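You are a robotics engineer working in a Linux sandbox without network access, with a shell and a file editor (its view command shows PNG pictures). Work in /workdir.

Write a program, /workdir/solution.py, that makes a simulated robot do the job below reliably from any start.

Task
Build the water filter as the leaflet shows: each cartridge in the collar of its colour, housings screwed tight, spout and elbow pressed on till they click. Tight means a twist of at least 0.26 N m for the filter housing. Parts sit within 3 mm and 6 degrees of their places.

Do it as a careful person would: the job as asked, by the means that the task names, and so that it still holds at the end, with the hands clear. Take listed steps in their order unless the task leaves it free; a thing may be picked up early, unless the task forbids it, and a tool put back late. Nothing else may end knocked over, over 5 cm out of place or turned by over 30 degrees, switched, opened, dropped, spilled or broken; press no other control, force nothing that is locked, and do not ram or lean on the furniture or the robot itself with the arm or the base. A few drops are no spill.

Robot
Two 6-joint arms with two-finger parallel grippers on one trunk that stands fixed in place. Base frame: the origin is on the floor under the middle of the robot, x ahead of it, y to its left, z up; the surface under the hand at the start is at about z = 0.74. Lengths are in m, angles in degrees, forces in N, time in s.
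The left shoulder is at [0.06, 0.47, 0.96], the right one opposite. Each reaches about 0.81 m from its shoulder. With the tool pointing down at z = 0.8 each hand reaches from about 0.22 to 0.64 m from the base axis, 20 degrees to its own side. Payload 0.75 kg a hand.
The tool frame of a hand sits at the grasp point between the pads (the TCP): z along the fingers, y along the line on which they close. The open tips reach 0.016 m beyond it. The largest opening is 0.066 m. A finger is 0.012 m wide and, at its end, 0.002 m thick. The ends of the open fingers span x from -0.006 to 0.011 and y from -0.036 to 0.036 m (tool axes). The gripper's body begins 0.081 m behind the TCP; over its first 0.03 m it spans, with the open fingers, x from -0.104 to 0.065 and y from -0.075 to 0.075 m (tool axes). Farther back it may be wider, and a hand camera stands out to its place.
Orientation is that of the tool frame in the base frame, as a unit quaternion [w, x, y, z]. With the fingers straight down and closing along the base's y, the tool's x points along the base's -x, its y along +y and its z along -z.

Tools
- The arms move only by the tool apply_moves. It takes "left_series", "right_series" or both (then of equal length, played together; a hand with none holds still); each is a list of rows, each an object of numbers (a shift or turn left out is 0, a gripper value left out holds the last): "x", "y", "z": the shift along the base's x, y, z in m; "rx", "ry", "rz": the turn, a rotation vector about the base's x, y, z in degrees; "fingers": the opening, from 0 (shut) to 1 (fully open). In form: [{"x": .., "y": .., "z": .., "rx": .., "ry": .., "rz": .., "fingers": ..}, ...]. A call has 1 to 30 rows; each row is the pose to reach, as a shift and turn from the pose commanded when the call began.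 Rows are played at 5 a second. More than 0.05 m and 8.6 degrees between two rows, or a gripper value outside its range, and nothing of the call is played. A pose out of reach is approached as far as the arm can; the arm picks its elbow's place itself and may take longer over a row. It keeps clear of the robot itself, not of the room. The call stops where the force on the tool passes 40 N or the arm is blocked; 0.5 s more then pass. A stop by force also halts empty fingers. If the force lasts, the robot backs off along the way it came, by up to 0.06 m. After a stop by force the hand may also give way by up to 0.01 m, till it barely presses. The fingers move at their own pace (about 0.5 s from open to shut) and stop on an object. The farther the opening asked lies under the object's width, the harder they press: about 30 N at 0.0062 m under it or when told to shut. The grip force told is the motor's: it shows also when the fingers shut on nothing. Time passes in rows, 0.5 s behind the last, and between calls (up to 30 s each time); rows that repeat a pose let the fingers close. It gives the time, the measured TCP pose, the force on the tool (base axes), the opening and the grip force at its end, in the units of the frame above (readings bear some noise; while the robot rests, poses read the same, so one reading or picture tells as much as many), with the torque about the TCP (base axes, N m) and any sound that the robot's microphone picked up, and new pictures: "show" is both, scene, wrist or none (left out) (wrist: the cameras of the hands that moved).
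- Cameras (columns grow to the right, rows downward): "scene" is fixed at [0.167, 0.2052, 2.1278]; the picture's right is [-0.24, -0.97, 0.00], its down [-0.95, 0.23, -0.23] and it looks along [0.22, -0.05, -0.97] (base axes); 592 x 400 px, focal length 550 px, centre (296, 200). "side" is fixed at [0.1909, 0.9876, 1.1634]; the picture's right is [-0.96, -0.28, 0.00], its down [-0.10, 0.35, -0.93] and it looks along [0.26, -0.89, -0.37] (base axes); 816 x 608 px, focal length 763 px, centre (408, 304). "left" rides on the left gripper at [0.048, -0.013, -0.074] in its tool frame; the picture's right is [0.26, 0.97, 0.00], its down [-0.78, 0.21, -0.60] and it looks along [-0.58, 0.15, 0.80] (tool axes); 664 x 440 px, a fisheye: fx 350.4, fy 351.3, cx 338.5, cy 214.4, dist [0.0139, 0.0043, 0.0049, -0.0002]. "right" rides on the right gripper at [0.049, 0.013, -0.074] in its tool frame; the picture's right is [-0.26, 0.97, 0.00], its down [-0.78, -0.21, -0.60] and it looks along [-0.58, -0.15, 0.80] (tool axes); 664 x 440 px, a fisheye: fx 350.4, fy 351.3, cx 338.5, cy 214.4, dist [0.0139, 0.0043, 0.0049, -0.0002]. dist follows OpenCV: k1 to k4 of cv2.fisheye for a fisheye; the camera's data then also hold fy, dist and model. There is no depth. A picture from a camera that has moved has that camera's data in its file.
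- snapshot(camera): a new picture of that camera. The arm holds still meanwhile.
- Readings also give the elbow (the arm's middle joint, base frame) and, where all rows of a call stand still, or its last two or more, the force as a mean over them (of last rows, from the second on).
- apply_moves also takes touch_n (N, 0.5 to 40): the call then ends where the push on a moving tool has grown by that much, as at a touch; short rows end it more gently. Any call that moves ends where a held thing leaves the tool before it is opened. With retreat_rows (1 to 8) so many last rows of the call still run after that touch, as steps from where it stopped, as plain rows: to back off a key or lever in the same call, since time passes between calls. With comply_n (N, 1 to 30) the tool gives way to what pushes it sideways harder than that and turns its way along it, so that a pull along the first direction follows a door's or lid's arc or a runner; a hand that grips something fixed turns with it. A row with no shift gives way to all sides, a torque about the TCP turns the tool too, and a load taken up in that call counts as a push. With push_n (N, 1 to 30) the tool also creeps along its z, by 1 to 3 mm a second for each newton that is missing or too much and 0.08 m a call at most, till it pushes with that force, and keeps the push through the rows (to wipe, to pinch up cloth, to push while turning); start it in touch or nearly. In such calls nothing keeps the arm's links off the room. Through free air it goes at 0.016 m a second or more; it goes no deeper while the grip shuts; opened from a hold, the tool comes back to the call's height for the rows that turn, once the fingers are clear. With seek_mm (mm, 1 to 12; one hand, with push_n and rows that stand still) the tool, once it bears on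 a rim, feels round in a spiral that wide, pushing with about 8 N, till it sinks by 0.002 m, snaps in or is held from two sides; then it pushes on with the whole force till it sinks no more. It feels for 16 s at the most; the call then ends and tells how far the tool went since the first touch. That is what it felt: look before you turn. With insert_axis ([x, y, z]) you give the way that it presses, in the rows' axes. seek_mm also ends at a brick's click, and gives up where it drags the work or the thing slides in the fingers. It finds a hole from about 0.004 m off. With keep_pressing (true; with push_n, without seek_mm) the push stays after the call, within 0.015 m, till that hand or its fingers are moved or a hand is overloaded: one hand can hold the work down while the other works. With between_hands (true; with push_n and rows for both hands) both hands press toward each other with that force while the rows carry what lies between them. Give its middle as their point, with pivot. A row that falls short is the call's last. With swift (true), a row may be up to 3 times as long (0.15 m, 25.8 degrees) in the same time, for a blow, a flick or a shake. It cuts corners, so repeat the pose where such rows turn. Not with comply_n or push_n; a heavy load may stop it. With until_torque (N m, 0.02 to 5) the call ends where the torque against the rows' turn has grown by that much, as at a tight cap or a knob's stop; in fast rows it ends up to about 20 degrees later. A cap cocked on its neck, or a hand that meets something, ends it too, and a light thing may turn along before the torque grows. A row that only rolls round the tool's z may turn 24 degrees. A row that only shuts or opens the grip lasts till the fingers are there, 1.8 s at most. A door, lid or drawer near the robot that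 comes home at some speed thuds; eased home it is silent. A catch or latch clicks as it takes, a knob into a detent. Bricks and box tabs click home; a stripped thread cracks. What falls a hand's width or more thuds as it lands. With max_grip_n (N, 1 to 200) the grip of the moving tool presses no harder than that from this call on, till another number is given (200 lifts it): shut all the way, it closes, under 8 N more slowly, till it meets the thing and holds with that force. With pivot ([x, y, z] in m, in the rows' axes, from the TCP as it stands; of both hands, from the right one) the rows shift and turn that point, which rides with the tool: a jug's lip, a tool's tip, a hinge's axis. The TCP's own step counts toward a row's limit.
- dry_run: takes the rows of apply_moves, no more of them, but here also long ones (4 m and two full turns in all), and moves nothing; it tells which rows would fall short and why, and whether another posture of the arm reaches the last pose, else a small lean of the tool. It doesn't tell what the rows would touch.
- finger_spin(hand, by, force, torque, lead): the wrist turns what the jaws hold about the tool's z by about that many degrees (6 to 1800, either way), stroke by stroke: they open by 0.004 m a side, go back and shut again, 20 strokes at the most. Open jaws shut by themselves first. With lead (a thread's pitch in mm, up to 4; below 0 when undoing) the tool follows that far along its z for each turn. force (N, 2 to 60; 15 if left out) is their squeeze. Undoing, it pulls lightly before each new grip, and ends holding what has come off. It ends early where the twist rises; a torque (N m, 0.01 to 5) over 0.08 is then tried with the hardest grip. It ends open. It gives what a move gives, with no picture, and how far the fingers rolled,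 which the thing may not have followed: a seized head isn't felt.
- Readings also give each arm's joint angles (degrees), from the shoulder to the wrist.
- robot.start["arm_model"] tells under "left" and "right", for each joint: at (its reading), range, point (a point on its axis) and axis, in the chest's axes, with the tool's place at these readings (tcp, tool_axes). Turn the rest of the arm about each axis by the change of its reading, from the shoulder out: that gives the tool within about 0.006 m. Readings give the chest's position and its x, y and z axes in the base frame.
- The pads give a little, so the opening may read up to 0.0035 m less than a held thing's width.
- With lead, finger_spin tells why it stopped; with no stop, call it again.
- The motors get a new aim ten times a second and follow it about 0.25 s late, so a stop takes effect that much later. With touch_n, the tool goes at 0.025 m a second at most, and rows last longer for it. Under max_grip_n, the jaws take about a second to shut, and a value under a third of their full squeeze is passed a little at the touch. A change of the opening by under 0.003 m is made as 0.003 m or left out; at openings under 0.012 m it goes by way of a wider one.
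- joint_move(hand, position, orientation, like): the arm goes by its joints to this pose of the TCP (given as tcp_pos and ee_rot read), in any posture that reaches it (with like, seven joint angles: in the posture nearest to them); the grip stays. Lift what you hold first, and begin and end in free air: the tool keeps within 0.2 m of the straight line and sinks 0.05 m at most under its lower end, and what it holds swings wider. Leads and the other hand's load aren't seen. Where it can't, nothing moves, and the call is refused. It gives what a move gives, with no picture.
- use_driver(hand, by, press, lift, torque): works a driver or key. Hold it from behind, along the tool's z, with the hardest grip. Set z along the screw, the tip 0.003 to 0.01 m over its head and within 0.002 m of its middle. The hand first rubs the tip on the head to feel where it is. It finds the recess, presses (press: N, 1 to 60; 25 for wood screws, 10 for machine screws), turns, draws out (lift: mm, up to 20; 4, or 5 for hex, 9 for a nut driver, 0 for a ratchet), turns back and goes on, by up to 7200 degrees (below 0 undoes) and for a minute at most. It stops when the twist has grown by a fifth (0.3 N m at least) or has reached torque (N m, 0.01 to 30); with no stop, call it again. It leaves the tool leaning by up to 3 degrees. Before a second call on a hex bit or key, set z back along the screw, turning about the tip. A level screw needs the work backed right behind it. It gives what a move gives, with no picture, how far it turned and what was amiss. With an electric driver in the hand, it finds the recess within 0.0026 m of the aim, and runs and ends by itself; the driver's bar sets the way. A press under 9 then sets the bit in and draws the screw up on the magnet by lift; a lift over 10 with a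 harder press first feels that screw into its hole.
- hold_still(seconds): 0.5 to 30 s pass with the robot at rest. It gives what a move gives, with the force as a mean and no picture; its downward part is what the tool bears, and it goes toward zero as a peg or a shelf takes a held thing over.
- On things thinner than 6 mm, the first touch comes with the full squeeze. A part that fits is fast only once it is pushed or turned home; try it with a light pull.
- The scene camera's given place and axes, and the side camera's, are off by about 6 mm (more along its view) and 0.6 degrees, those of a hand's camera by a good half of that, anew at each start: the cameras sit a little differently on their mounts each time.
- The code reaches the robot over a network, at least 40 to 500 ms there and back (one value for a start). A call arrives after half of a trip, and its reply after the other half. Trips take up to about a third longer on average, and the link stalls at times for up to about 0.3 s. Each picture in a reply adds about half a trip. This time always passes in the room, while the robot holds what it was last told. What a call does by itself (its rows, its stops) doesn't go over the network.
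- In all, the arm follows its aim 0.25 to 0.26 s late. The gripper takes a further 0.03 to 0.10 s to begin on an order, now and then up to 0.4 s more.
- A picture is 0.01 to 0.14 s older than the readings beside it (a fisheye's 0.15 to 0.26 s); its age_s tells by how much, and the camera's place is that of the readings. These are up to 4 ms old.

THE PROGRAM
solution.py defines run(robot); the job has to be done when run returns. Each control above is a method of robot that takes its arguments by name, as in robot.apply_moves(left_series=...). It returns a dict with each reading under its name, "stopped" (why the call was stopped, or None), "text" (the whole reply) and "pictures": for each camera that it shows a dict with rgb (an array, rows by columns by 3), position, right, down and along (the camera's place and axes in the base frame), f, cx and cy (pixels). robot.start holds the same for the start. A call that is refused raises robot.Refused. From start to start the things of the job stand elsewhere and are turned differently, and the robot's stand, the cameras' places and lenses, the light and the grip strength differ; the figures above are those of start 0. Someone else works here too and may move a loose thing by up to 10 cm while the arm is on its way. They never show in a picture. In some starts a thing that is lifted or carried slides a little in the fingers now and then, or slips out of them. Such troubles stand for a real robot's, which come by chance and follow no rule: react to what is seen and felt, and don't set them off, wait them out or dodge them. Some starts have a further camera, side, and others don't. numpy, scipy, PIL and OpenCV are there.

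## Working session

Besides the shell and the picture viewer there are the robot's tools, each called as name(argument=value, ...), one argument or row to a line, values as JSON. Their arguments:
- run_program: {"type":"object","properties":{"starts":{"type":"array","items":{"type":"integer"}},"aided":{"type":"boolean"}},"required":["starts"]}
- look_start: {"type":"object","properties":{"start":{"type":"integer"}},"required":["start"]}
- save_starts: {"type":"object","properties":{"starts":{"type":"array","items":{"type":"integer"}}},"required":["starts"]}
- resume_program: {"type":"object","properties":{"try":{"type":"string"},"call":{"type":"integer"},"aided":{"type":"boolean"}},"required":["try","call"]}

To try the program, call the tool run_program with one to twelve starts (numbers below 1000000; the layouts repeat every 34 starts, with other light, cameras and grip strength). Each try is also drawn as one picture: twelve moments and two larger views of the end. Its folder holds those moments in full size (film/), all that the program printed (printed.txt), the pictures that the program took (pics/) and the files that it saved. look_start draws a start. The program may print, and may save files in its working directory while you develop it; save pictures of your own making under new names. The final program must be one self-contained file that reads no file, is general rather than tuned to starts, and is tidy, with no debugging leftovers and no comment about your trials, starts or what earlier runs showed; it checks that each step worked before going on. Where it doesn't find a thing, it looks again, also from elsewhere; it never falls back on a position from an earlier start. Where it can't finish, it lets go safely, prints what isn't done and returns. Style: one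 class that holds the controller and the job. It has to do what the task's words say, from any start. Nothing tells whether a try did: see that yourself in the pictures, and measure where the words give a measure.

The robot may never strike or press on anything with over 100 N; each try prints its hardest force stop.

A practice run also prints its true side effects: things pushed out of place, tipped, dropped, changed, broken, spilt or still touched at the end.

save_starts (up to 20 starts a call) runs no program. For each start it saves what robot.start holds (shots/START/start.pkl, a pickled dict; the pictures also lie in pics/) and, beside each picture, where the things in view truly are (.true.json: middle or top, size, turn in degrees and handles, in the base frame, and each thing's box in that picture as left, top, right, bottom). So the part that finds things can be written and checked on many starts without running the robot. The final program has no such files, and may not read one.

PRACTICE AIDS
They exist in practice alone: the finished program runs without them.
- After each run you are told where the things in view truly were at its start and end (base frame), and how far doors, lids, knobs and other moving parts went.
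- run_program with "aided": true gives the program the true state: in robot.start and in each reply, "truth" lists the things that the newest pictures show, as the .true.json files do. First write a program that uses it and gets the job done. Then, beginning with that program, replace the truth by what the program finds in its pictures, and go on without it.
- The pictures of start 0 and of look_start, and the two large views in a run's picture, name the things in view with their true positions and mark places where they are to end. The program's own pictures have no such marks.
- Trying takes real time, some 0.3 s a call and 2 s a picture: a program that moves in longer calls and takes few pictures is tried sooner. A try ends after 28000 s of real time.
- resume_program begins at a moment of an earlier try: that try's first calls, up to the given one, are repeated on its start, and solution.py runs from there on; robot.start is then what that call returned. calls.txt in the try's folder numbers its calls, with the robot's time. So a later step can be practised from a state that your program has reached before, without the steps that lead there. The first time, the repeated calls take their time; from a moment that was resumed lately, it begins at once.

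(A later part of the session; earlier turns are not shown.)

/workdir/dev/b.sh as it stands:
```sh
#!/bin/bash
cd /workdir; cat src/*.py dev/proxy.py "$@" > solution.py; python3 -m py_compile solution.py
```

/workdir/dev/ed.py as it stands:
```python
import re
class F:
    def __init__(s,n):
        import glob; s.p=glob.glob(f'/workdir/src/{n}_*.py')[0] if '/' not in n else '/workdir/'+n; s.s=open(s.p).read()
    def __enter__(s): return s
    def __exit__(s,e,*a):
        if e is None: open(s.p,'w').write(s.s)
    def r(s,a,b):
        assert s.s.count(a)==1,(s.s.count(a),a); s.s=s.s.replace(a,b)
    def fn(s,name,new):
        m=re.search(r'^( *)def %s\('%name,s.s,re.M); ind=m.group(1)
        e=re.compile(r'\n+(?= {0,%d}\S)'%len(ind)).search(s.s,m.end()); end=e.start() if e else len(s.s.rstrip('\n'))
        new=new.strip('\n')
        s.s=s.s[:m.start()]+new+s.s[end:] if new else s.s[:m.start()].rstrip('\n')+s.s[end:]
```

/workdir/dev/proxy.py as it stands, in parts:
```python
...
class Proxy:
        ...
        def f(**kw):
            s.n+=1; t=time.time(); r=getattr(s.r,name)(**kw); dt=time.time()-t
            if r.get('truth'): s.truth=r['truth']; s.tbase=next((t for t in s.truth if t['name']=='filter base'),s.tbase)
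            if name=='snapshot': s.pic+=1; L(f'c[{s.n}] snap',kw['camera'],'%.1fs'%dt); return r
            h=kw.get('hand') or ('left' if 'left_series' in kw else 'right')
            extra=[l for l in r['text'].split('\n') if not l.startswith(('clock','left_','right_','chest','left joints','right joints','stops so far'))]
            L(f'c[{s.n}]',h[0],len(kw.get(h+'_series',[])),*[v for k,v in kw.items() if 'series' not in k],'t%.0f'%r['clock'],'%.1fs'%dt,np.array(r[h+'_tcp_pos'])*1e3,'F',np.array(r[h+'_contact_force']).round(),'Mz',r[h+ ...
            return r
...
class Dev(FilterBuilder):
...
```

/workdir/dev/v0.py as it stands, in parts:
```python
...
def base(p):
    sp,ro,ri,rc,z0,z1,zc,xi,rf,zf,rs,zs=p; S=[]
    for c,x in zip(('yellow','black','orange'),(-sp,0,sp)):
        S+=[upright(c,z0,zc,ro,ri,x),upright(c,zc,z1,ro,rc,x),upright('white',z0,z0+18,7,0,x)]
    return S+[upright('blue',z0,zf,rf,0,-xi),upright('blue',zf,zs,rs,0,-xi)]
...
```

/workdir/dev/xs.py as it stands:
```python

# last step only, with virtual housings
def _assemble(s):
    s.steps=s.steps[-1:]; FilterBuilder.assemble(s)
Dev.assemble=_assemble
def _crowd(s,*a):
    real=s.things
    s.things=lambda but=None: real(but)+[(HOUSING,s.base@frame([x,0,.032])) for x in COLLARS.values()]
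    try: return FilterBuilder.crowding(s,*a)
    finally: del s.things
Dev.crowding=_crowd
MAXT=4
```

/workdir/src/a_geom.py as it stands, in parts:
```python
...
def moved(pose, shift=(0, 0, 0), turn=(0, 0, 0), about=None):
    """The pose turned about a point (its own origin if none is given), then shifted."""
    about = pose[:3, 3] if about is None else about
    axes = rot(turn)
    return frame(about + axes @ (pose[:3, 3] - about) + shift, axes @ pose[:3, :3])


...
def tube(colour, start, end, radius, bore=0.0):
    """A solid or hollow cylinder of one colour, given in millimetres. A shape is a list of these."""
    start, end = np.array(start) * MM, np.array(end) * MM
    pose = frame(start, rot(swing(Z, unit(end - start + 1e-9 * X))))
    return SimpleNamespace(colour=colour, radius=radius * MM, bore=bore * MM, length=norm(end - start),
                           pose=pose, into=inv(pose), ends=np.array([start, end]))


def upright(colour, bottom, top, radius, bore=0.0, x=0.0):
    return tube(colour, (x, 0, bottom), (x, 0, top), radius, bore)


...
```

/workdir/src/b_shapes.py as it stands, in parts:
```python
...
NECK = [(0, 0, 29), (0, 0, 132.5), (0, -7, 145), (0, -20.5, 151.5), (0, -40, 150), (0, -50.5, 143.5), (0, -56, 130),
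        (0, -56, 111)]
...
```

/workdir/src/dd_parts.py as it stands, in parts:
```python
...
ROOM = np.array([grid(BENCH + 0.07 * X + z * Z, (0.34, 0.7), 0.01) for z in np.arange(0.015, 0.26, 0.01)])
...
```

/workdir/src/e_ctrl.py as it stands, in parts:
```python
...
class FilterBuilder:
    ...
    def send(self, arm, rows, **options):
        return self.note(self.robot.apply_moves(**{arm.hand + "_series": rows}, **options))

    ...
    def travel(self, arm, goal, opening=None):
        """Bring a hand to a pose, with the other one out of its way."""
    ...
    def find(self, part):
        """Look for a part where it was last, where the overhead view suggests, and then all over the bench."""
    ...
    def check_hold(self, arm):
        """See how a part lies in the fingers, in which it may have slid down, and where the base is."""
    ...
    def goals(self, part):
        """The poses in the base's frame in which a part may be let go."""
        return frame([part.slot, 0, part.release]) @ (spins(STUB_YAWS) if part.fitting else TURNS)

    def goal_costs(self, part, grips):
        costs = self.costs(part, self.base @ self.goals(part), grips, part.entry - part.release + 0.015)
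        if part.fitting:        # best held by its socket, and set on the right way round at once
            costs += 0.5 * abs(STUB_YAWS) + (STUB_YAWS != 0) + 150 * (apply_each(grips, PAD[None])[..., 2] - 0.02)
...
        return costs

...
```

```bash
cd /workdir; cat > dev/e7.py <<'E'
from ed import F
with F('b') as f:
    f.r('SPOUT = [upright("chrome", 0, 29, 11.3)] + [tube("chrome", a, b, 4.45) for a, b in zip(NECK, NECK[1:])]',
        'SPOUT = [upright("chrome", 0, 28.5, 11.35), upright("chrome", 28, 29.8, 10.1)] + [\n    tube("chrome", start, end, 4.45) for start, end in zip(NECK, NECK[1:])]')
with F('dd') as f:
    f.r("SPOUT[1:]","SPOUT[2:]")
    f.r("(45, 53, 62, 70, 78, 90)","(43, 48, 58, 68, 78, 90)")
    f.r('STUB, (45, 31, 30), spout','STUB, (46, 31, 30), spout'); f.r('STUB, (45, 31, 30), elbow','STUB, (46, 31, 30), elbow')
with F('e') as f:
    f.r("[2.5, 0.6, 1.5, 3, 5, 1.5]","[1.2, 0.4, 1, 0.7, 5, 0.7]")
    f.r("for slid in (0, 0.005, 0.01):","for slid in (0, 0.005, 0.01)[:1 if part.fitting else 3]:")
    f.r("""[..., 2] - 0.02)
""","""[..., 2] - 0.02)
        if part.shape is SPOUT:     # and with the camera above, where it sees socket and stub in one line
            costs += 4 * (grips[:, 2, :1] < 0)
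""")
E
cd dev; python3 e7.py; cd ..; cat > dev/x4.py <<'E'

def _ins(s,arm):
    part=arm.load; c=s.goal_costs(part,arm.hold[None])[int(arm is s.arms[1]),0]; s.goal=s.goals(part)[c.argmin()]
    s.travel(arm,moved(s.base@s.goal,.03*Z)@arm.hold); s.check_hold(arm); s.send(arm,[{}]); raise SystemExit
Dev.insert=_ins
def _survey(s):
    s.find(s.parts[-2]); s.parts=s.parts[-2:-1]; s.steps=[s.parts]; s.bounds=np.array([.28,-.27]),np.array([.62,.02]); s.danger=np.zeros(np.add(ROOM.shape[:3],2))
Dev.survey=_survey
E
dev/b.sh dev/xs.py dev/x4.py; python3 dev/p1.py 8
```

```text
8 29s sp:r45>(3.6)@120,t-48,z21 ~r43z105 ~r43z75 el:l43@0,t43,z20
```

run_program(
  starts=[8],
  aided=true,
)

```text
start 8: the program ran to its end; ended at 242 s after 100 calls; force stops 4, the hardest at 41 N; side effects: wf spout is still touched; picture: runs/033_start8/film.png
truly, at the start (base frame, m): filter base middle [0.424, 0.171, 0.763], turned -94.0 degrees; housing seal middle [0.369, 0.461, 0.743], turned -23.0 degrees; sediment cartridge middle [0.581, 0.402, 0.795], turned -95.0 degrees; centring ring middle [0.319, 0.061, 0.746], turned 20.0 degrees; housing seal middle [0.544, 0.298, 0.743], turned 140.0 degrees; carbon cartridge middle [0.651, 0.429, 0.795], turned -163.0 degrees; centring ring middle [0.346, -0.138, 0.746], turned 17.0 degrees; housing seal middle [0.312, 0.138, 0.743], turned -82.0 degrees; resin cartridge middle [0.543, 0.213, 0.795], turned -71.0 degrees; centring ring middle [0.308, -0.019, 0.746], turned 82.0 degrees; filter housing middle [0.557, 0.125, 0.798], turned 67.0 degrees; filter housing middle [0.538, 0.017, 0.798], turned 5.0 degrees; filter housing middle [0.596, -0.108, 0.798], turned -177.0 degrees; inlet elbow middle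 [0.633, 0.275, 0.755], turned 109.0 degrees; swivel spout middle [0.514, -0.117, 0.749], turned 67.0 degrees; knurled clamp nut middle [0.393, -0.235, 0.753], turned -90.0 degrees
truly, at the end (base frame, m): filter base middle [0.424, 0.171, 0.763], turned -94.0 degrees; housing seal middle [0.369, 0.461, 0.743], turned -23.0 degrees; sediment cartridge middle [0.581, 0.402, 0.795], turned -95.0 degrees; centring ring middle [0.319, 0.061, 0.746], turned 20.0 degrees; housing seal middle [0.544, 0.298, 0.743], turned 140.0 degrees; carbon cartridge middle [0.651, 0.429, 0.795], turned -163.0 degrees; centring ring middle [0.346, -0.138, 0.746], turned 17.0 degrees; housing seal middle [0.312, 0.138, 0.743], turned -82.0 degrees; resin cartridge middle [0.543, 0.213, 0.795], turned -71.0 degrees; centring ring middle [0.308, -0.019, 0.746], turned 82.0 degrees; filter housing middle [0.557, 0.125, 0.798], turned 67.0 degrees; filter housing middle [0.532, 0.024, 0.798], turned 3.0 degrees; filter housing middle [0.607, -0.098, 0.798], turned 178.0 degrees; inlet elbow middle [0.633, 0.275, 0.755], turned 109.0 degrees; swivel spout middle [0.42, 0.009, 0.866], turned -10.0 degrees; spout holder middle [0.445, -0.066, 0.751], turned -90.0 degrees
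Trying again: the spout isn't where it was.
Trying again: the spout isn't where it was.
Trying again: the fingers didn't close on the spout.
```

```bash
cd /workdir; grep -E "^(TAKE|TOOK|HOLD|STATE|FOUND|F [0-9]+ spout|!!!)" runs/033_start8/log.txt | sed 's/ B \[.*//' | cut -c1-140; tail -2 runs/033_start8/calls.txt | cut -c1-100
```

```text
F 32 spout 0.67 [1.2 2.3 -2.5 1.5 -1.6 -0.2]
F 36 spout 0.66 [1. -1.7 2.1 -1.1 1.6 -3.1]
FOUND spout [565.1 -54.2 752.9] [-0.4 -0.9 -0.1] true [138. 109.9] foot -7 yaw 161 tilt 93 err [0.1 0.2 -0.7]
STATE 36 real 156
TAKE spout right slot 0.143 tilt 45 z21 [31. 65. -27. 65. 27. -89.]
F 38 spout 0.00 [0. 0. -0. -0. -0. -0.]
!!! Trying again: the spout isn't where it was.
STATE 38 real 168
F 40 spout 0.70 [4.3 1.3 -6.5 0.5 -1.4 0.2]
F 44 spout 0.64 [-1.4 -1. 5.1 -0.2 1.6 -4.1]
FOUND spout [566.5 -54.3 751.6] [-0.4 -0.9 -0.1] true [138. 109.9] foot -7 yaw 161 tilt 93 err [-0.3 1.1 -1.6]
TAKE spout right slot 0.143 tilt 45 z21 [31. 66. -27. 65. 27. -88.]
F 47 spout 0.00 [0. 0. -0. -0. -0. -0.]
!!! Trying again: the spout isn't where it was.
STATE 47 real 206
F 49 spout 0.72 [5.7 2.4 -8.4 2.3 -2.1 2.1]
F 53 spout 0.63 [-3.9 -0.8 8.2 -0.4 4.5 -1. ]
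FOUND spout [566.6 -54.9 752.6] [-0.4 -0.9 -0.1] true [138. 109.9] foot -7 yaw 161 tilt 93 err [1. -0.4 -1. ]
TAKE spout right slot 0.143 tilt 5 z120 [37. 60. -28. 5. 57. -32.]
F 55 spout 0.72 [0.1 0.4 -3.2 -3.4 -7.6 0.1]
!!! Trying again: the fingers didn't close on the spout.
STATE 71 real 259
F 73 spout 0.69 [0.9 0.9 -1.4 0.3 1.1 -1. ]
F 77 spout 0.64 [-0.6 -0.9 1.4 -0.1 0.3 -0.1]
FOUND spout [567.9 -52.7 751.7] [-0.4 -0.9 -0. ] true [134. 109.6] foot -7 yaw 159 tilt 93 err [1.3 -0.4 -0.7]
TAKE spout right slot 0.143 tilt 3 z139 [33. 62. -33. 3. 59. -3.]
F 79 spout 0.70 [-0.6 0.3 -0.7 -3.7 -7.3 -0.8]
TOOK w8.8 true [134.9 111.7] foot -8 yaw 179 tilt 93 err [0.2 -3. -1.4]
F 85 spout 0.63 [-0.8 0.7 1.4 -1.8 -13.5 -1.3]
HOLD spout tilt 105.4 true [88.7 83.4] foot 1 yaw 191 tilt 111 err [-4.8 -3.4 -11. ]
STATE 89 real 318
TAKE spout right slot 0.143 tilt 45 z21 [38. 67. -30. 57. 18. -71.]
F 91 spout 0.69 [0.4 1.4 -0. 4.3 -0.9 -5.3]
TOOK w21.8 true [72.9 94.3] foot -13 yaw 230 tilt 94 err [10.4 -9.3 -9.8]
F 99 spout 0.75 [-5.5 0.8 6.3 -1.1 -7.6 1.2]
HOLD spout tilt 7.4 true [18.9 7.3] foot 45 yaw 84 tilt 10 err [1.2 3.9 1.1]
STATE 100 real 356
99 241.0 s snapshot
100 242.4 s apply_moves
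```

```bash
cd /workdir; wc -l src/*.py; cat src/a_geom.py src/b_shapes.py
```

```text
  173 src/a_geom.py
   37 src/b_shapes.py
  303 src/c_vision.py
  128 src/d_arm.py
   71 src/dd_parts.py
  803 src/e_ctrl.py
 1515 total
import itertools
import re
from types import SimpleNamespace

import cv2
import numpy as np
from scipy.ndimage import maximum_filter
from scipy.optimize import least_squares, linear_sum_assignment, nnls
from scipy.spatial.transform import Rotation

DEG = np.pi / 180
MM = 0.001
UNITS = np.array([MM] * 3 + [DEG] * 3)
X, Y, Z = np.eye(3)

TABLE = 0.74
BENCH = np.array([0.49, 0.1, TABLE])        # middle of the part of the table that the hands reach
BENCH_REACH = np.array([0.3, 0.52])


# ---------------------------------------------------------------- geometry

def rot(vector):
    """Rotation matrix of a rotation vector in radians."""
    return cv2.Rodrigues(np.asarray(vector, float))[0]


def rotvec(matrix):
    return Rotation.from_matrix(matrix).as_rotvec()


def frame(position=(0, 0, 0), axes=np.eye(3)):
    pose = np.eye(4)
    pose[:3, :3], pose[:3, 3] = axes, position
    return pose


def inv(pose):
    return frame(-pose[:3, :3].T @ pose[:3, 3], pose[:3, :3].T)


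def apply(pose, points):
    return np.asarray(points) @ pose[:3, :3].T + pose[:3, 3]


def apply_each(poses, points):
    return points @ poses[:, :3, :3].transpose(0, 2, 1) + poses[:, None, :3, 3]


def moved(pose, shift=(0, 0, 0), turn=(0, 0, 0), about=None):
    """The pose turned about a point (its own origin if none is given), then shifted."""
    about = pose[:3, 3] if about is None else about
    axes = rot(turn)
    return frame(about + axes @ (pose[:3, 3] - about) + shift, axes @ pose[:3, :3])


def gap(start, end):
    """Shift and rotation vector that lead from one pose to another."""
    return np.r_[end[:3, 3] - start[:3, 3], rotvec(end[:3, :3] @ start[:3, :3].T)]


def norm(vector):
    return np.linalg.norm(vector, axis=-1)


def unit(vector):
    return vector / (norm(vector)[..., None] + 1e-12)


def wrap(angle):
    return (angle + np.pi) % (2 * np.pi) - np.pi


def heading(vector):
    return np.arctan2(vector[1], vector[0])


def level(angle):
    """Horizontal unit vector with this heading."""
    return np.stack([np.cos(angle), np.sin(angle), 0 * angle], -1)


def swing(start, end):
    """Smallest rotation vector that turns one direction into another."""
    axis = np.cross(start, end)
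    return unit(axis) * np.arctan2(norm(axis), start @ end)


def spins(angles):
    """Poses turned by these angles round the vertical."""
    return np.array([frame(axes=rot(angle * Z)) for angle in angles])


def turns(count):
    return spins(np.arange(count) * 2 * np.pi / count)


def ramp(value, zero, one):
    return np.clip((value - zero) / (one - zero), 0, 1)


def tube(colour, start, end, radius, bore=0.0):
    """A solid or hollow cylinder of one colour, given in millimetres. A shape is a list of these."""
    start, end = np.array(start) * MM, np.array(end) * MM
    pose = frame(start, rot(swing(Z, unit(end - start + 1e-9 * X))))
    return SimpleNamespace(colour=colour, radius=radius * MM, bore=bore * MM, length=norm(end - start),
                           pose=pose, into=inv(pose), ends=np.array([start, end]))


def upright(colour, bottom, top, radius, bore=0.0, x=0.0):
    return tube(colour, (x, 0, bottom), (x, 0, top), radius, bore)


def placed(shape, pose):
    """A shape taken to a pose."""
    return [tube(piece.colour, *apply(pose, piece.ends) / MM, piece.radius / MM, piece.bore / MM) for piece in shape]


def ray_hits(piece, eye, rays):
    """Distance along each ray to a tube, infinite where it is missed."""
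    eye, rays = apply(piece.into, eye), rays @ piece.pose[:3, :3] + 1e-12
    ends = np.sort([-eye[2] / rays[:, 2], (piece.length - eye[2]) / rays[:, 2]], 0)
    flat = rays[:, 0] ** 2 + rays[:, 1] ** 2
    middle = -(rays[:, :2] @ eye[:2]) / flat
    miss = eye[:2] @ eye[:2] - middle ** 2 * flat
    outer, inner = (np.sqrt(np.maximum(r ** 2 - miss, 0) / flat) for r in (piece.radius, piece.bore))
    near = np.maximum(ends[0], middle - outer)
    near = np.where(abs(near - middle) < inner, middle + inner, near)
    return np.where((near < np.minimum(ends[1], middle + outer)) & (near > 0), near, np.inf)


def rims(piece, eye, spacing):
    """Points and tangents of every line that may bound a tube as seen from the eye."""
    eye = apply(piece.into, eye)
    step = spacing * norm(eye - Z * piece.length / 2)
    points, tangents = [], []
    for radius, z in itertools.product({piece.radius, piece.bore} - {0}, (0, piece.length)):
        angles = np.linspace(0, 2 * np.pi, int(np.clip(6.3 * radius / step, 8, 120)), endpoint=False)
        points.append(radius * level(angles) + z * Z)
        tangents.append(level(angles + np.pi / 2))
    if norm(eye[:2]) > piece.radius:
        count = int(np.clip(piece.length / step, 1, 60))
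        heights = (np.arange(count)[:, None] + 0.5) / count * piece.length
        for side in (-1, 1):
            angle = heading(eye) + side * np.arccos(piece.radius / norm(eye[:2]))
            points.append(piece.radius * level(angle) + heights * Z)
            tangents.append(np.tile(Z, (count, 1)))
    return apply(piece.pose, np.vstack(points)), np.vstack(tangents) @ piece.pose[:3, :3].T


def distance(shape, pose, points):
    """Distance from points to a shape, negative inside it."""
    points, least = apply(inv(pose), points), np.inf
    for piece in shape:
        local = apply(piece.into, points)
        out = norm(local[..., :2])
        aside = np.maximum(out - piece.radius, piece.bore - out if piece.bore else -1)
        beyond = abs(local[..., 2] - piece.length / 2) - piece.length / 2
        least = np.minimum(least, np.hypot(aside.clip(0), beyond.clip(0)) + np.maximum(aside, beyond).clip(max=0))
    return least


def skin(shape, spacing=0.02):
    """Points all over a shape."""
    circle = level(np.arange(12) * 30 * DEG)
    return np.vstack([apply(piece.pose, piece.radius * circle + z * Z) for piece in shape
                      for z in np.linspace(0, piece.length, int(piece.length / spacing) + 2)])


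def grid(centre, reach, step):
    """Level grid of points round a centre; the reach is one length, or one each for x and y."""
    xs, ys = (np.arange(-round(r / step), round(r / step) + 1) * step for r in np.broadcast_to(reach, 2))
    return centre + xs[:, None, None] * X + ys[:, None] * Y


# ---------------------------------------------------------------- the parts

COLLARS = {"yellow": -0.082, "black": 0.0, "orange": 0.082}     # along the base, inlet to outlet
STUB = 0.143                                                    # inlet and outlet, from the base's middle
DECK = 0.026                                                    # top of the base's slab

BASE = [upright(colour, *size, x=x / MM) for colour, x in (("blue", -STUB), ("plain", STUB))
        for size in ((26, 29.5, 12), (29.5, 44.5, 6))] + [
    piece for colour, x in COLLARS.items() for piece in (
        upright(colour, 26, 36, 33.05, 28.4, x / MM), upright(colour, 36, 37.4, 33.05, 31.4, x / MM),
        upright("plain", 26, 44, 7, x=x / MM))]
SLAB = [tube("white", (-165, side * y, 26 - radius), (165, side * y, 26 - radius), radius)
        for side in (1, -1) for y, radius in ((11, 13), (33, 13), (43, 3))]
SEAL = [upright("red", 1, 5, 28.05, 21.7)]
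RING = [upright("green", 1.6, 10.4, 22.6, 7.4), upright("green", 0, 12, 21.1, 8.7)]
HOUSING = [upright("glass", 0, 94.5, 27.8), upright("blue", 94.5, 112.5, 28.3), upright("blue", 112, 117, 25.3)]
ELBOW = [upright("blue", 0, 29.8, 11.4), tube("blue", (0, 0, 21), (0, 26.3, 21), 4.5)]
CARTRIDGES = {colour: [upright("plain", 0, 8, 20.5), upright(colour, 8, 92, 20.2), upright("grey", 92, 99.5, 20.5),
                       upright("white", 99.5, 99.51, 20.5), upright("white", 99.51, 111, 6.5)] for colour in COLLARS}
NECK = [(0, 0, 29), (0, 0, 132.5), (0, -7, 145), (0, -20.5, 151.5), (0, -40, 150), (0, -50.5, 143.5), (0, -56, 130),
        (0, -56, 111)]
SPOUT = [upright("chrome", 0, 28.5, 11.35), upright("chrome", 28, 29.8, 10.1)] + [
    tube("chrome", start, end, 4.45) for start, end in zip(NECK, NECK[1:])]

# Straight edges of one finger in the tool frame, for a shut gripper, and its two convex pieces.
FINGER_EDGES = MM * np.array([[(9.1, 2.9, 15.3), (16.4, 17.7, -20.2)], [(0.6, -0.1, 16), (7.4, 0, 16)],
                              [(-20.4, 5.35, -38.7), (-1.5, 0.1, 14.2)]])
FINGER_PIECES = MM * np.array([
    [(9, 0, 16), (9, 2.5, 16), (-1, 0, 16), (-1, 2.5, 16), (21, 5, -42), (21, 27, -42), (-23, 6, -45), (-23, 28, -45)],
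    [(28, 5, -42), (28, 29, -42), (30, 6, -62), (30, 36, -62), (-23, 6, -45), (-23, 29, -45), (-25, 6, -70), (-25, 40, -70)]])
PAD = MM * np.array([4, 0, 9])                                  # where the fingers bear on a part
HAND_BODY = MM * np.array([*itertools.product((-30, 0, 30), range(-75, 76, 25), (-78, -110)),
                           *itertools.product((48, 67), (-28, 0, 28), (-70, -100)),
                           *itertools.product((-112, -90, -60), (-25, 0, 25), (-80, -115)),
                           *itertools.product((-45, 0, 45), (-40, 0, 40), (-150, -200))])
```

```bash
cd /workdir; cat src/c_vision.py
```

```text
# ---------------------------------------------------------------- seeing

HUES = {"red": (32, 0.76), "orange": (56, 0.9), "yellow": (80, 0.75), "green": (164, 0.45)}   # hue, strength
PALE = ("white", "grey", "glass", "chrome", "plain", "nothing")


def camera_pose(picture):
    axes = np.column_stack([picture["right"], picture["down"], picture["along"]])
    return frame(picture["position"], Rotation.from_matrix(axes).as_matrix())


def make_view(picture, pose, table_colour=None):
    """A picture with its camera's pose; colours are reckoned against that of the table."""
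    raw = picture["rgb"].astype(np.float32)
    smooth = cv2.GaussianBlur(raw, (0, 0), 0.7)
    view = SimpleNamespace(picture=picture, pose=pose, maps={}, table_colour=table_colour,
                           light=cv2.GaussianBlur((raw / 255) ** 2.2 * 255, (0, 0), 0.7),
                           open=np.pad(np.ones(np.subtract(raw.shape[:2], 6), np.float32), 3))
    if table_colour is None:
        pixels = sample(smooth, project(view, grid(BENCH, BENCH_REACH * 0.8, 0.01))).reshape(-1, 3)
        bright = pixels.mean(1)
        view.table_colour = np.median(pixels[bright >= 0.6 * np.percentile(bright, 90)], 0)
    view.log = np.log((smooth + 10) / (view.table_colour + 10))
    red, green, blue = np.moveaxis(view.log + np.float32([0.07, 0, -0.09]), 2, 0)
    view.chroma = np.dstack([red - green, (red + green) / 2 - blue])
    return view


def likeness(view, colour):
    """Map from 0 to 1 of how much each pixel looks like a material."""
    if colour not in view.maps:
        strength, bright = norm(view.chroma), np.exp(view.log.max(2))
        hue = np.arctan2(view.chroma[..., 1], view.chroma[..., 0])
        if colour in HUES:
            wanted, full = HUES[colour]
            width = (20 if colour == "green" else 9) * DEG
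            found = ramp(abs(wrap(hue - wanted * DEG)), 2 * width, width) * ramp(strength / full, 0.27, 0.78)
        elif colour == "blue":
            found = ramp(abs(wrap(hue - 236 * DEG)), 40 * DEG, 20 * DEG) * ramp(strength, 0.22, 0.62)
            found = (found + likeness(view, "glass")) / 2
        elif colour == "glass":
            found = ramp(view.chroma @ level(236 * DEG)[:2], -0.1, 0.12)
        elif colour == "black":
            found = ramp(bright, 0.75, 0.4) * ramp(strength, 0.45, 0.3)
        elif colour == "white":
            found = ramp(bright, 0.6, 1.0) * ramp(strength, 0.4, 0.2) * (
                ramp(strength, 0.14, 0.05) + ramp(view.log.mean(2), 0, 0.3)) / 2
        elif colour == "table":
            plain = (norm(cv2.blur(view.chroma, (3, 3)) - [0.07, 0.125]) < 0.085) & (roughness(view) < 0.07)
            found = cv2.erode(np.uint8(plain & (bright > 0.45)), np.ones((3, 3)))
        else:
            warmth = (400 * view.chroma @ level(60 * DEG)[:2] + 100).clip(0, 255)
            around = cv2.medianBlur(np.uint8(warmth), 61 if view.picture.get("model") == "fisheye" else 21)
            found = 0.35 * ramp(around - warmth, 4, 32) + 0.65 * ramp(roughness(view), 0.01, 0.09)
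            found *= ramp(strength, 0.4, 0.25)
        view.maps[colour] = found.astype(np.float32)
    return view.maps[colour]


def roughness(view):
    """Relative change of brightness from pixel to pixel."""
    return cv2.GaussianBlur(np.hypot(*np.gradient(view.log.mean(2))), (0, 0), 0.8)


def project(view, points):
    lens = view.picture
    x, y, z = np.moveaxis((points - view.pose[:3, 3]) @ view.pose[:3, :3], -1, 0)
    if lens.get("model") == "fisheye":
        aside = np.hypot(x, y) + 1e-12
        angle = np.arctan2(aside, z)
        scale = angle * np.polyval([*lens["dist"][::-1], 1], angle ** 2) / aside
    else:
        scale = 1 / np.maximum(z, 1e-3)
    return np.stack([lens["cx"] + lens["f"] * scale * x, lens["cy"] + lens.get("fy", lens["f"]) * scale * y], -1)


def sample(image, pixels):
    places = pixels.reshape(-1, pixels.shape[-2], 2).astype(np.float32)
    return cv2.remap(image, places, None, cv2.INTER_LINEAR).reshape(pixels.shape[:-1] + image.shape[2:])


def cover(view, corners):
    """Leave out of account whatever lies behind a convex thing."""
    share = np.linspace(0, 1, 5)[:, None, None, None]
    pixels = project(view, (share * corners + (1 - share) * corners[:, None]).reshape(-1, 3))
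    hull = cv2.convexHull(pixels.round().astype(np.int32))
    cv2.fillConvexPoly(view.open, hull, 0)
    cv2.polylines(view.open, [hull], True, 0, 7)


def outline(shape, pose, eye, others=(), spacing=0.012):
    """Visible colour borders of a shape: points and outward normals in its own frame, and colours."""
    eye = apply(inv(pose), eye)
    lines = [rims(piece, eye, spacing) for piece in shape]
    points, tangents = np.vstack([line[0] for line in lines]), np.vstack([line[1] for line in lines])
    colours = np.repeat([piece.colour for piece in shape], [len(line[0]) for line in lines])
    rays, reach = unit(points - eye), norm(points - eye)
    normals = unit(np.cross(rays, tangents))
    beside = (rays + np.array([1e-4, -1e-4, 0.0004, -0.0004])[:, None, None] * normals / reach[:, None]).reshape(-1, 3)
    hits = np.array([ray_hits(piece, eye, beside) for piece in shape] + [np.full(len(beside), 9.0)])
    seen = np.array([piece.colour for piece in shape] + ["nothing"])[hits.argmin(0)].reshape(4, -1)
    own = seen[:2] == colours
    other = np.where(own[0], seen[1], seen[0])
    colours = np.where(np.isin(colours, PALE) & ~np.isin(other, PALE), other, colours)
    keep = (own[0] != own[1]) & (seen[:2] == seen[2:]).all(0) & (colours != "plain")
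    keep &= hits.min(0).reshape(4, -1)[:2].min(0) > reach - 0.004
    for other, other_pose in others:
        into = inv(other_pose) @ pose
        for piece in other:
            near = ray_hits(piece, apply(into, eye), beside[2 * len(rays):] @ into[:3, :3].T)
            keep &= near.reshape(2, -1).min(0) > np.where(colours == piece.colour, 9, reach)
    normals[seen[0] == colours] *= -1
    return points[keep], normals[keep], colours[keep]


def search(view, shape, rests, centre, reach, count=1, margin=0.0025, step=0.002):
    """Slide a shape over the table in each of its resting poses; gives the best few (score, pose)."""
    ends = np.array([apply(rest, piece.ends) for rest in rests for piece in shape]).reshape(-1, 3)
    border = int((norm(ends[:, :2]).max() + max(piece.radius for piece in shape) + margin) / step) + 2
    patch = (0.1 if ends[:, 2].max() > 0.06 else 0.5) * (view.pose[2, 3] - centre[2])
    patches = np.ceil(np.broadcast_to(reach, 2) / patch).astype(int)
    found = []
    for index in np.ndindex(*patches):
        middle = centre + np.append(((2 * np.array(index) + 1) / patches - 1) * reach, 0)
        spots = grid(middle, reach / patches + border * step, step)
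        scores, which = contrast(view, shape, rests, spots, border, margin)
        for _ in range(count):
            i, j = np.unravel_index(scores.argmax(), scores.shape)
            found.append((float(scores[i, j]), moved(rests[which[i, j]], spots[i + border, j + border])))
            cv2.circle(scores, (int(j), int(i)), int(0.03 / step), -1, -1)
    best = []
    for score, pose in sorted(found, key=lambda entry: -entry[0]):
        if all(norm(pose[:3, 3] - other[:3, 3]) > 0.028 for _, other in best):
            best.append((score, pose))
    return best[:count]


def contrast(view, shape, rests, spots, border, margin):
    """How well a shape's colours stand out inside its borders at each spot of a grid, and in which rest."""
    middle, step, eye = spots.mean((0, 1)), spots[1, 0, 0] - spots[0, 0, 0], view.pose[:3, 3]
    rows, columns = np.subtract(spots.shape[:2], 2 * border)
    layers = {}

    def probe(colour, point):
        key = colour, round(point[2] / 0.003)
        if key not in layers:
            pixels = project(view, spots + key[1] * 0.003 * Z)
            layers[key] = np.array([sample(image, pixels) for image in (likeness(view, colour), view.open)])
        i, j = border + np.round(point[:2] / step).astype(int)
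        return layers[key][:, i:i + rows, j:j + columns]

    best, which = np.full((rows, columns), -1, np.float32), np.zeros((rows, columns), int)
    for number, rest in enumerate(rests):
        points, normals, colours = outline(shape, moved(rest, middle), eye, spacing=0.004 / norm(eye - middle))
        total, seen = np.zeros((2, 3, rows, columns), np.float32)
        telling = np.flatnonzero(colours != "grey")
        for count, k in enumerate(telling[np.linspace(0, len(telling) - 1, 72).astype(int)] if len(telling) else ()):
            inner, outer = (probe(colours[k], apply(rest, points[k] + off * normals[k])) for off in (-0.003, margin))
            clear = inner[1] * outer[1]
            total[count // 24] += clear * (inner[0] - 0.7 * outer[0])
            seen[count // 24] += clear
        score = total.sum(0) / np.maximum(seen.sum(0), 45)
        if shape is SPOUT:      # any straight line resembles its riser, so each third has to match
            score = (score + ((total + 2 * score) / (seen + 2)).min(0)) / 2
        which[score > best] = number
        best = np.maximum(best, score)
    return best, which


def in_picture(view, points, normals):
    """Pixels of some border points, and the directions along the border and outward across it."""
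    pixels = project(view, points)
    along = unit(project(view, points + 1e-4 * np.cross(normals, unit(points - view.pose[:3, 3]))) - pixels)
    across = along[:, ::-1] * [-1, 1]
    return pixels, along, across * np.sign(((project(view, points + 1e-4 * normals) - pixels) * across).sum(1))[:, None]


def find_edges(view, points, normals, colours, span):
    """Look across each border for its edge: its pixel, its normal, whether in sight and whether found."""
    pixels, along, across = in_picture(view, points, normals)
    steps = np.arange(-span - 3, span + 3.1, 0.5)
    lines = pixels[:, None] + steps[:, None] * across[:, None]
    light = sum(sample(view.light, lines + k * along[:, None]) for k in (-1.2, 0, 1.2)) / 3
    slope = norm(light[:, 2:] - light[:, :-2])
    like = np.zeros(lines.shape[:2])
    for colour in set(colours) - set(PALE):
        like[colours == colour] = sample(likeness(view, colour), lines[colours == colour])
    drop = (like[:, :-12] + like[:, 2:-10] - like[:, 10:-2] - like[:, 12:]) / 2
    drop[np.isin(colours, PALE)] = 0.3 * (span <= 5)
    drop *= sample(view.open, lines[:, 6:-6]) > 0.99
    best = (drop.clip(0, 0.6) * np.sqrt(slope[:, 5:-5]) * (1 - 0.3 * (steps[6:-6] / span) ** 2)).argmax(1)
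    each = np.arange(len(best))
    peak = best + 3 + np.array([slope[each, best + k] for k in range(3, 8)]).argmax(0)
    before, top, after = (slope[each, peak + k] for k in (-2, 0, 2))
    offset = steps[peak + 1] + np.clip((before - after) / (before - 2 * top + after - 1e-6) / 2, -1, 1)
    in_sight = sample(view.open, pixels) > 0.99
    return pixels + offset[:, None] * across, across, in_sight, in_sight & (drop[each, best] > 0.2) & (top > 1.5)


def settle(misfit, start, spread, scale):
    """Robust least squares for misfits in pixels, with a prior of this spread about zero."""
    state = np.array(start, float)
    for _ in range(4):
        now = misfit(state)
        slopes = np.array([(misfit(state + step) - now) * 1e5 for step in np.eye(len(state)) * 1e-5]).T
        weights = 1 / (1 + (now / scale) ** 2) * 40 / max(len(now), 60)
        state -= np.linalg.solve(slopes.T * weights @ slopes + np.diag(1 / spread ** 2),
                                 slopes.T * weights @ now + state / spread ** 2)
    return state


def fit(views, shape, pose, spread, others=(), about=None, spans=(10, 5, 2.5)):
    """Fit a shape's borders to the edges in some views; gives the pose and the share of border that agrees.

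    The spread tells how far the pose may be off, in the frame "about": three lengths in millimetres and
    three angles in degrees.
    """
    about = frame(pose[:3, 3]) if about is None else about
    spread, state = np.multiply(spread, UNITS) + 1e-7, np.zeros(6)

    def changed(change):
        return about @ frame(change[:3], rot(change[3:])) @ inv(about) @ pose

    def misfit(change):
        return np.concatenate([((project(view, apply(changed(change), points)) - pixels) * across).sum(1)
                               for view, points, pixels, across in marks])

    if shape is SPOUT:
        for share, blurs in ((1, (6, 6, 4, 4, 3, 2, 2, 1, 1, 0)), (0.3, (3, 2, 2, 1, 1, 0.5, 0, 0))):
            state, support = breed(*chrome_edges(views, changed, state, others), state, spread, share, blurs)
        return changed(state), support
    for span in spans:
        marks, in_sight, now = [], 0, changed(state)
        for view in views:
            points, normals, colours = outline(shape, now, view.pose[:3, 3], others)
            if len(points):
                normals = normals @ now[:3, :3].T
                pixels, across, seen, good = find_edges(view, apply(now, points), normals, colours, span)
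                marks.append((view, points[good], pixels[good], across[good]))
                in_sight += seen.sum()
        if sum(len(mark[1]) for mark in marks) < 8:
            return pose, 0.0
        state = settle(misfit, state, spread, span / 4)
    away = np.concatenate([norm(apply(pose, points) - view.pose[:3, 3]) for view, points, _, _ in marks])
    return changed(state), (abs(misfit(state)) < np.hypot(1.2, 0.2 / away)).sum() / max(in_sight, 25)


def chrome_edges(views, changed, state, others):
    """For each point of the spout's outline: how much the picture looks like an outer edge at each half pixel
    across it, how far the point moves as the pose changes, and how much it counts."""
    steps, pose = np.arange(-50, 50.1, 0.5), changed(state)
    rows = [(np.zeros((1, len(steps))), np.zeros((1, 6)), [0.01])]
    for view in views:
        points, normals, _ = outline(SPOUT, pose, view.pose[:3, 3], others, 0.02)
        if len(points):
            pixels, along, across = in_picture(view, apply(pose, points), normals @ pose[:3, :3].T)
            lines = pixels[:, None] + steps[:, None] * across[:, None]
            slope = norm(np.gradient(sum(sample(view.log, lines + k * along[:, None]) for k in (-2, 0, 2)), axis=1))
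            edge, seen = slope / (slope + 0.1), sample(view.open, lines) > 0.99
            outer = 2 * edge - 1.2 * np.max([np.roll(edge, -k, 1) for k in (6, 8, 10)], 0)
            moves = [((project(view, apply(changed(state + step), points)) - pixels) * across).sum(1) * 1e5
                     for step in np.eye(6) * 1e-5]
            counts = seen[:, 80:120].any(1)
            riser = (abs(points[:, 2] - 0.08) < 0.048) & (points[:, 1] > -0.02)
            rows.append((np.where(seen, outer, 0.3), np.transpose(moves),
                         counts / (1 + riser) / np.sqrt(max(counts.sum(), 30))))
    return map(np.concatenate, zip(*rows))


def breed(edges, moves, weights, state, spread, share, blurs):
    """Try many changes of pose and cross the best ones, since streaks on chrome would mislead a local fit."""
    random, count = np.random.default_rng(0), 3000
    trials = state + share * spread * random.normal(size=(count, 6))
    for blur in blurs:
        table = np.mean([maximum_filter(edges, (1, int(k * blur) * 2 + 1)) for k in (0.5, 1, 2)], 0)
        scores = table[np.arange(len(table)), (100.5 + 2 * (trials - state) @ moves.T).clip(0, 200).astype(int)]
        order = np.argsort(((trials / spread) ** 2).sum(1) - 500 * scores @ weights)
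        best = trials[order[:count // 10]]
        first, second, third = best[random.integers(len(best), size=(3, count))]
        trials = np.vstack([best, first + (second - third) * random.uniform(0, 0.7, (count, 1))
                            + 0.02 * spread * random.normal(size=(count, 6))])
    return best[0], np.average(scores[order[0]], weights=weights)


def find_fingers(picture, mount, opening, table_colour):
    """Where the tool's origin lies in the frame of its own camera, told from the edges of the fingers."""
    view = make_view(picture, mount, table_colour)
    edges = np.vstack([(FINGER_EDGES + Y * opening / 2) * [1, side, 1] for side in (1, -1)])
    points = np.vstack([np.linspace(start, end, 20) for start, end in edges])
    tangents = np.repeat((edges[:, 1] - edges[:, 0]) * np.sign(edges[:, :1, 1]), 20, 0)
    normals = unit(np.cross(tangents, points - mount[:3, 3]))
    shifts = MM * np.array(list(itertools.product(range(-12, 13), repeat=3)))[:, None]
    dark = cv2.GaussianBlur(likeness(view, "black"), (0, 0), 3)
    inner, outer = (sample(dark, project(view, points + off * normals + shifts)).sum(1) for off in (-MM, MM))
    shift = shifts[(inner - outer).argmax(), 0]
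    for span in (8, 4, 2.5):
        pixels, across, _, good = find_edges(view, points + shift, normals, np.repeat("black", len(points)), span)
        if good.sum() > 30:
            shift = settle(lambda change: ((project(view, points + change) - pixels) * across).sum(1)[good],
                           shift, np.full(3, 10 * MM), span / 4)
    return apply(inv(mount), shift)
```

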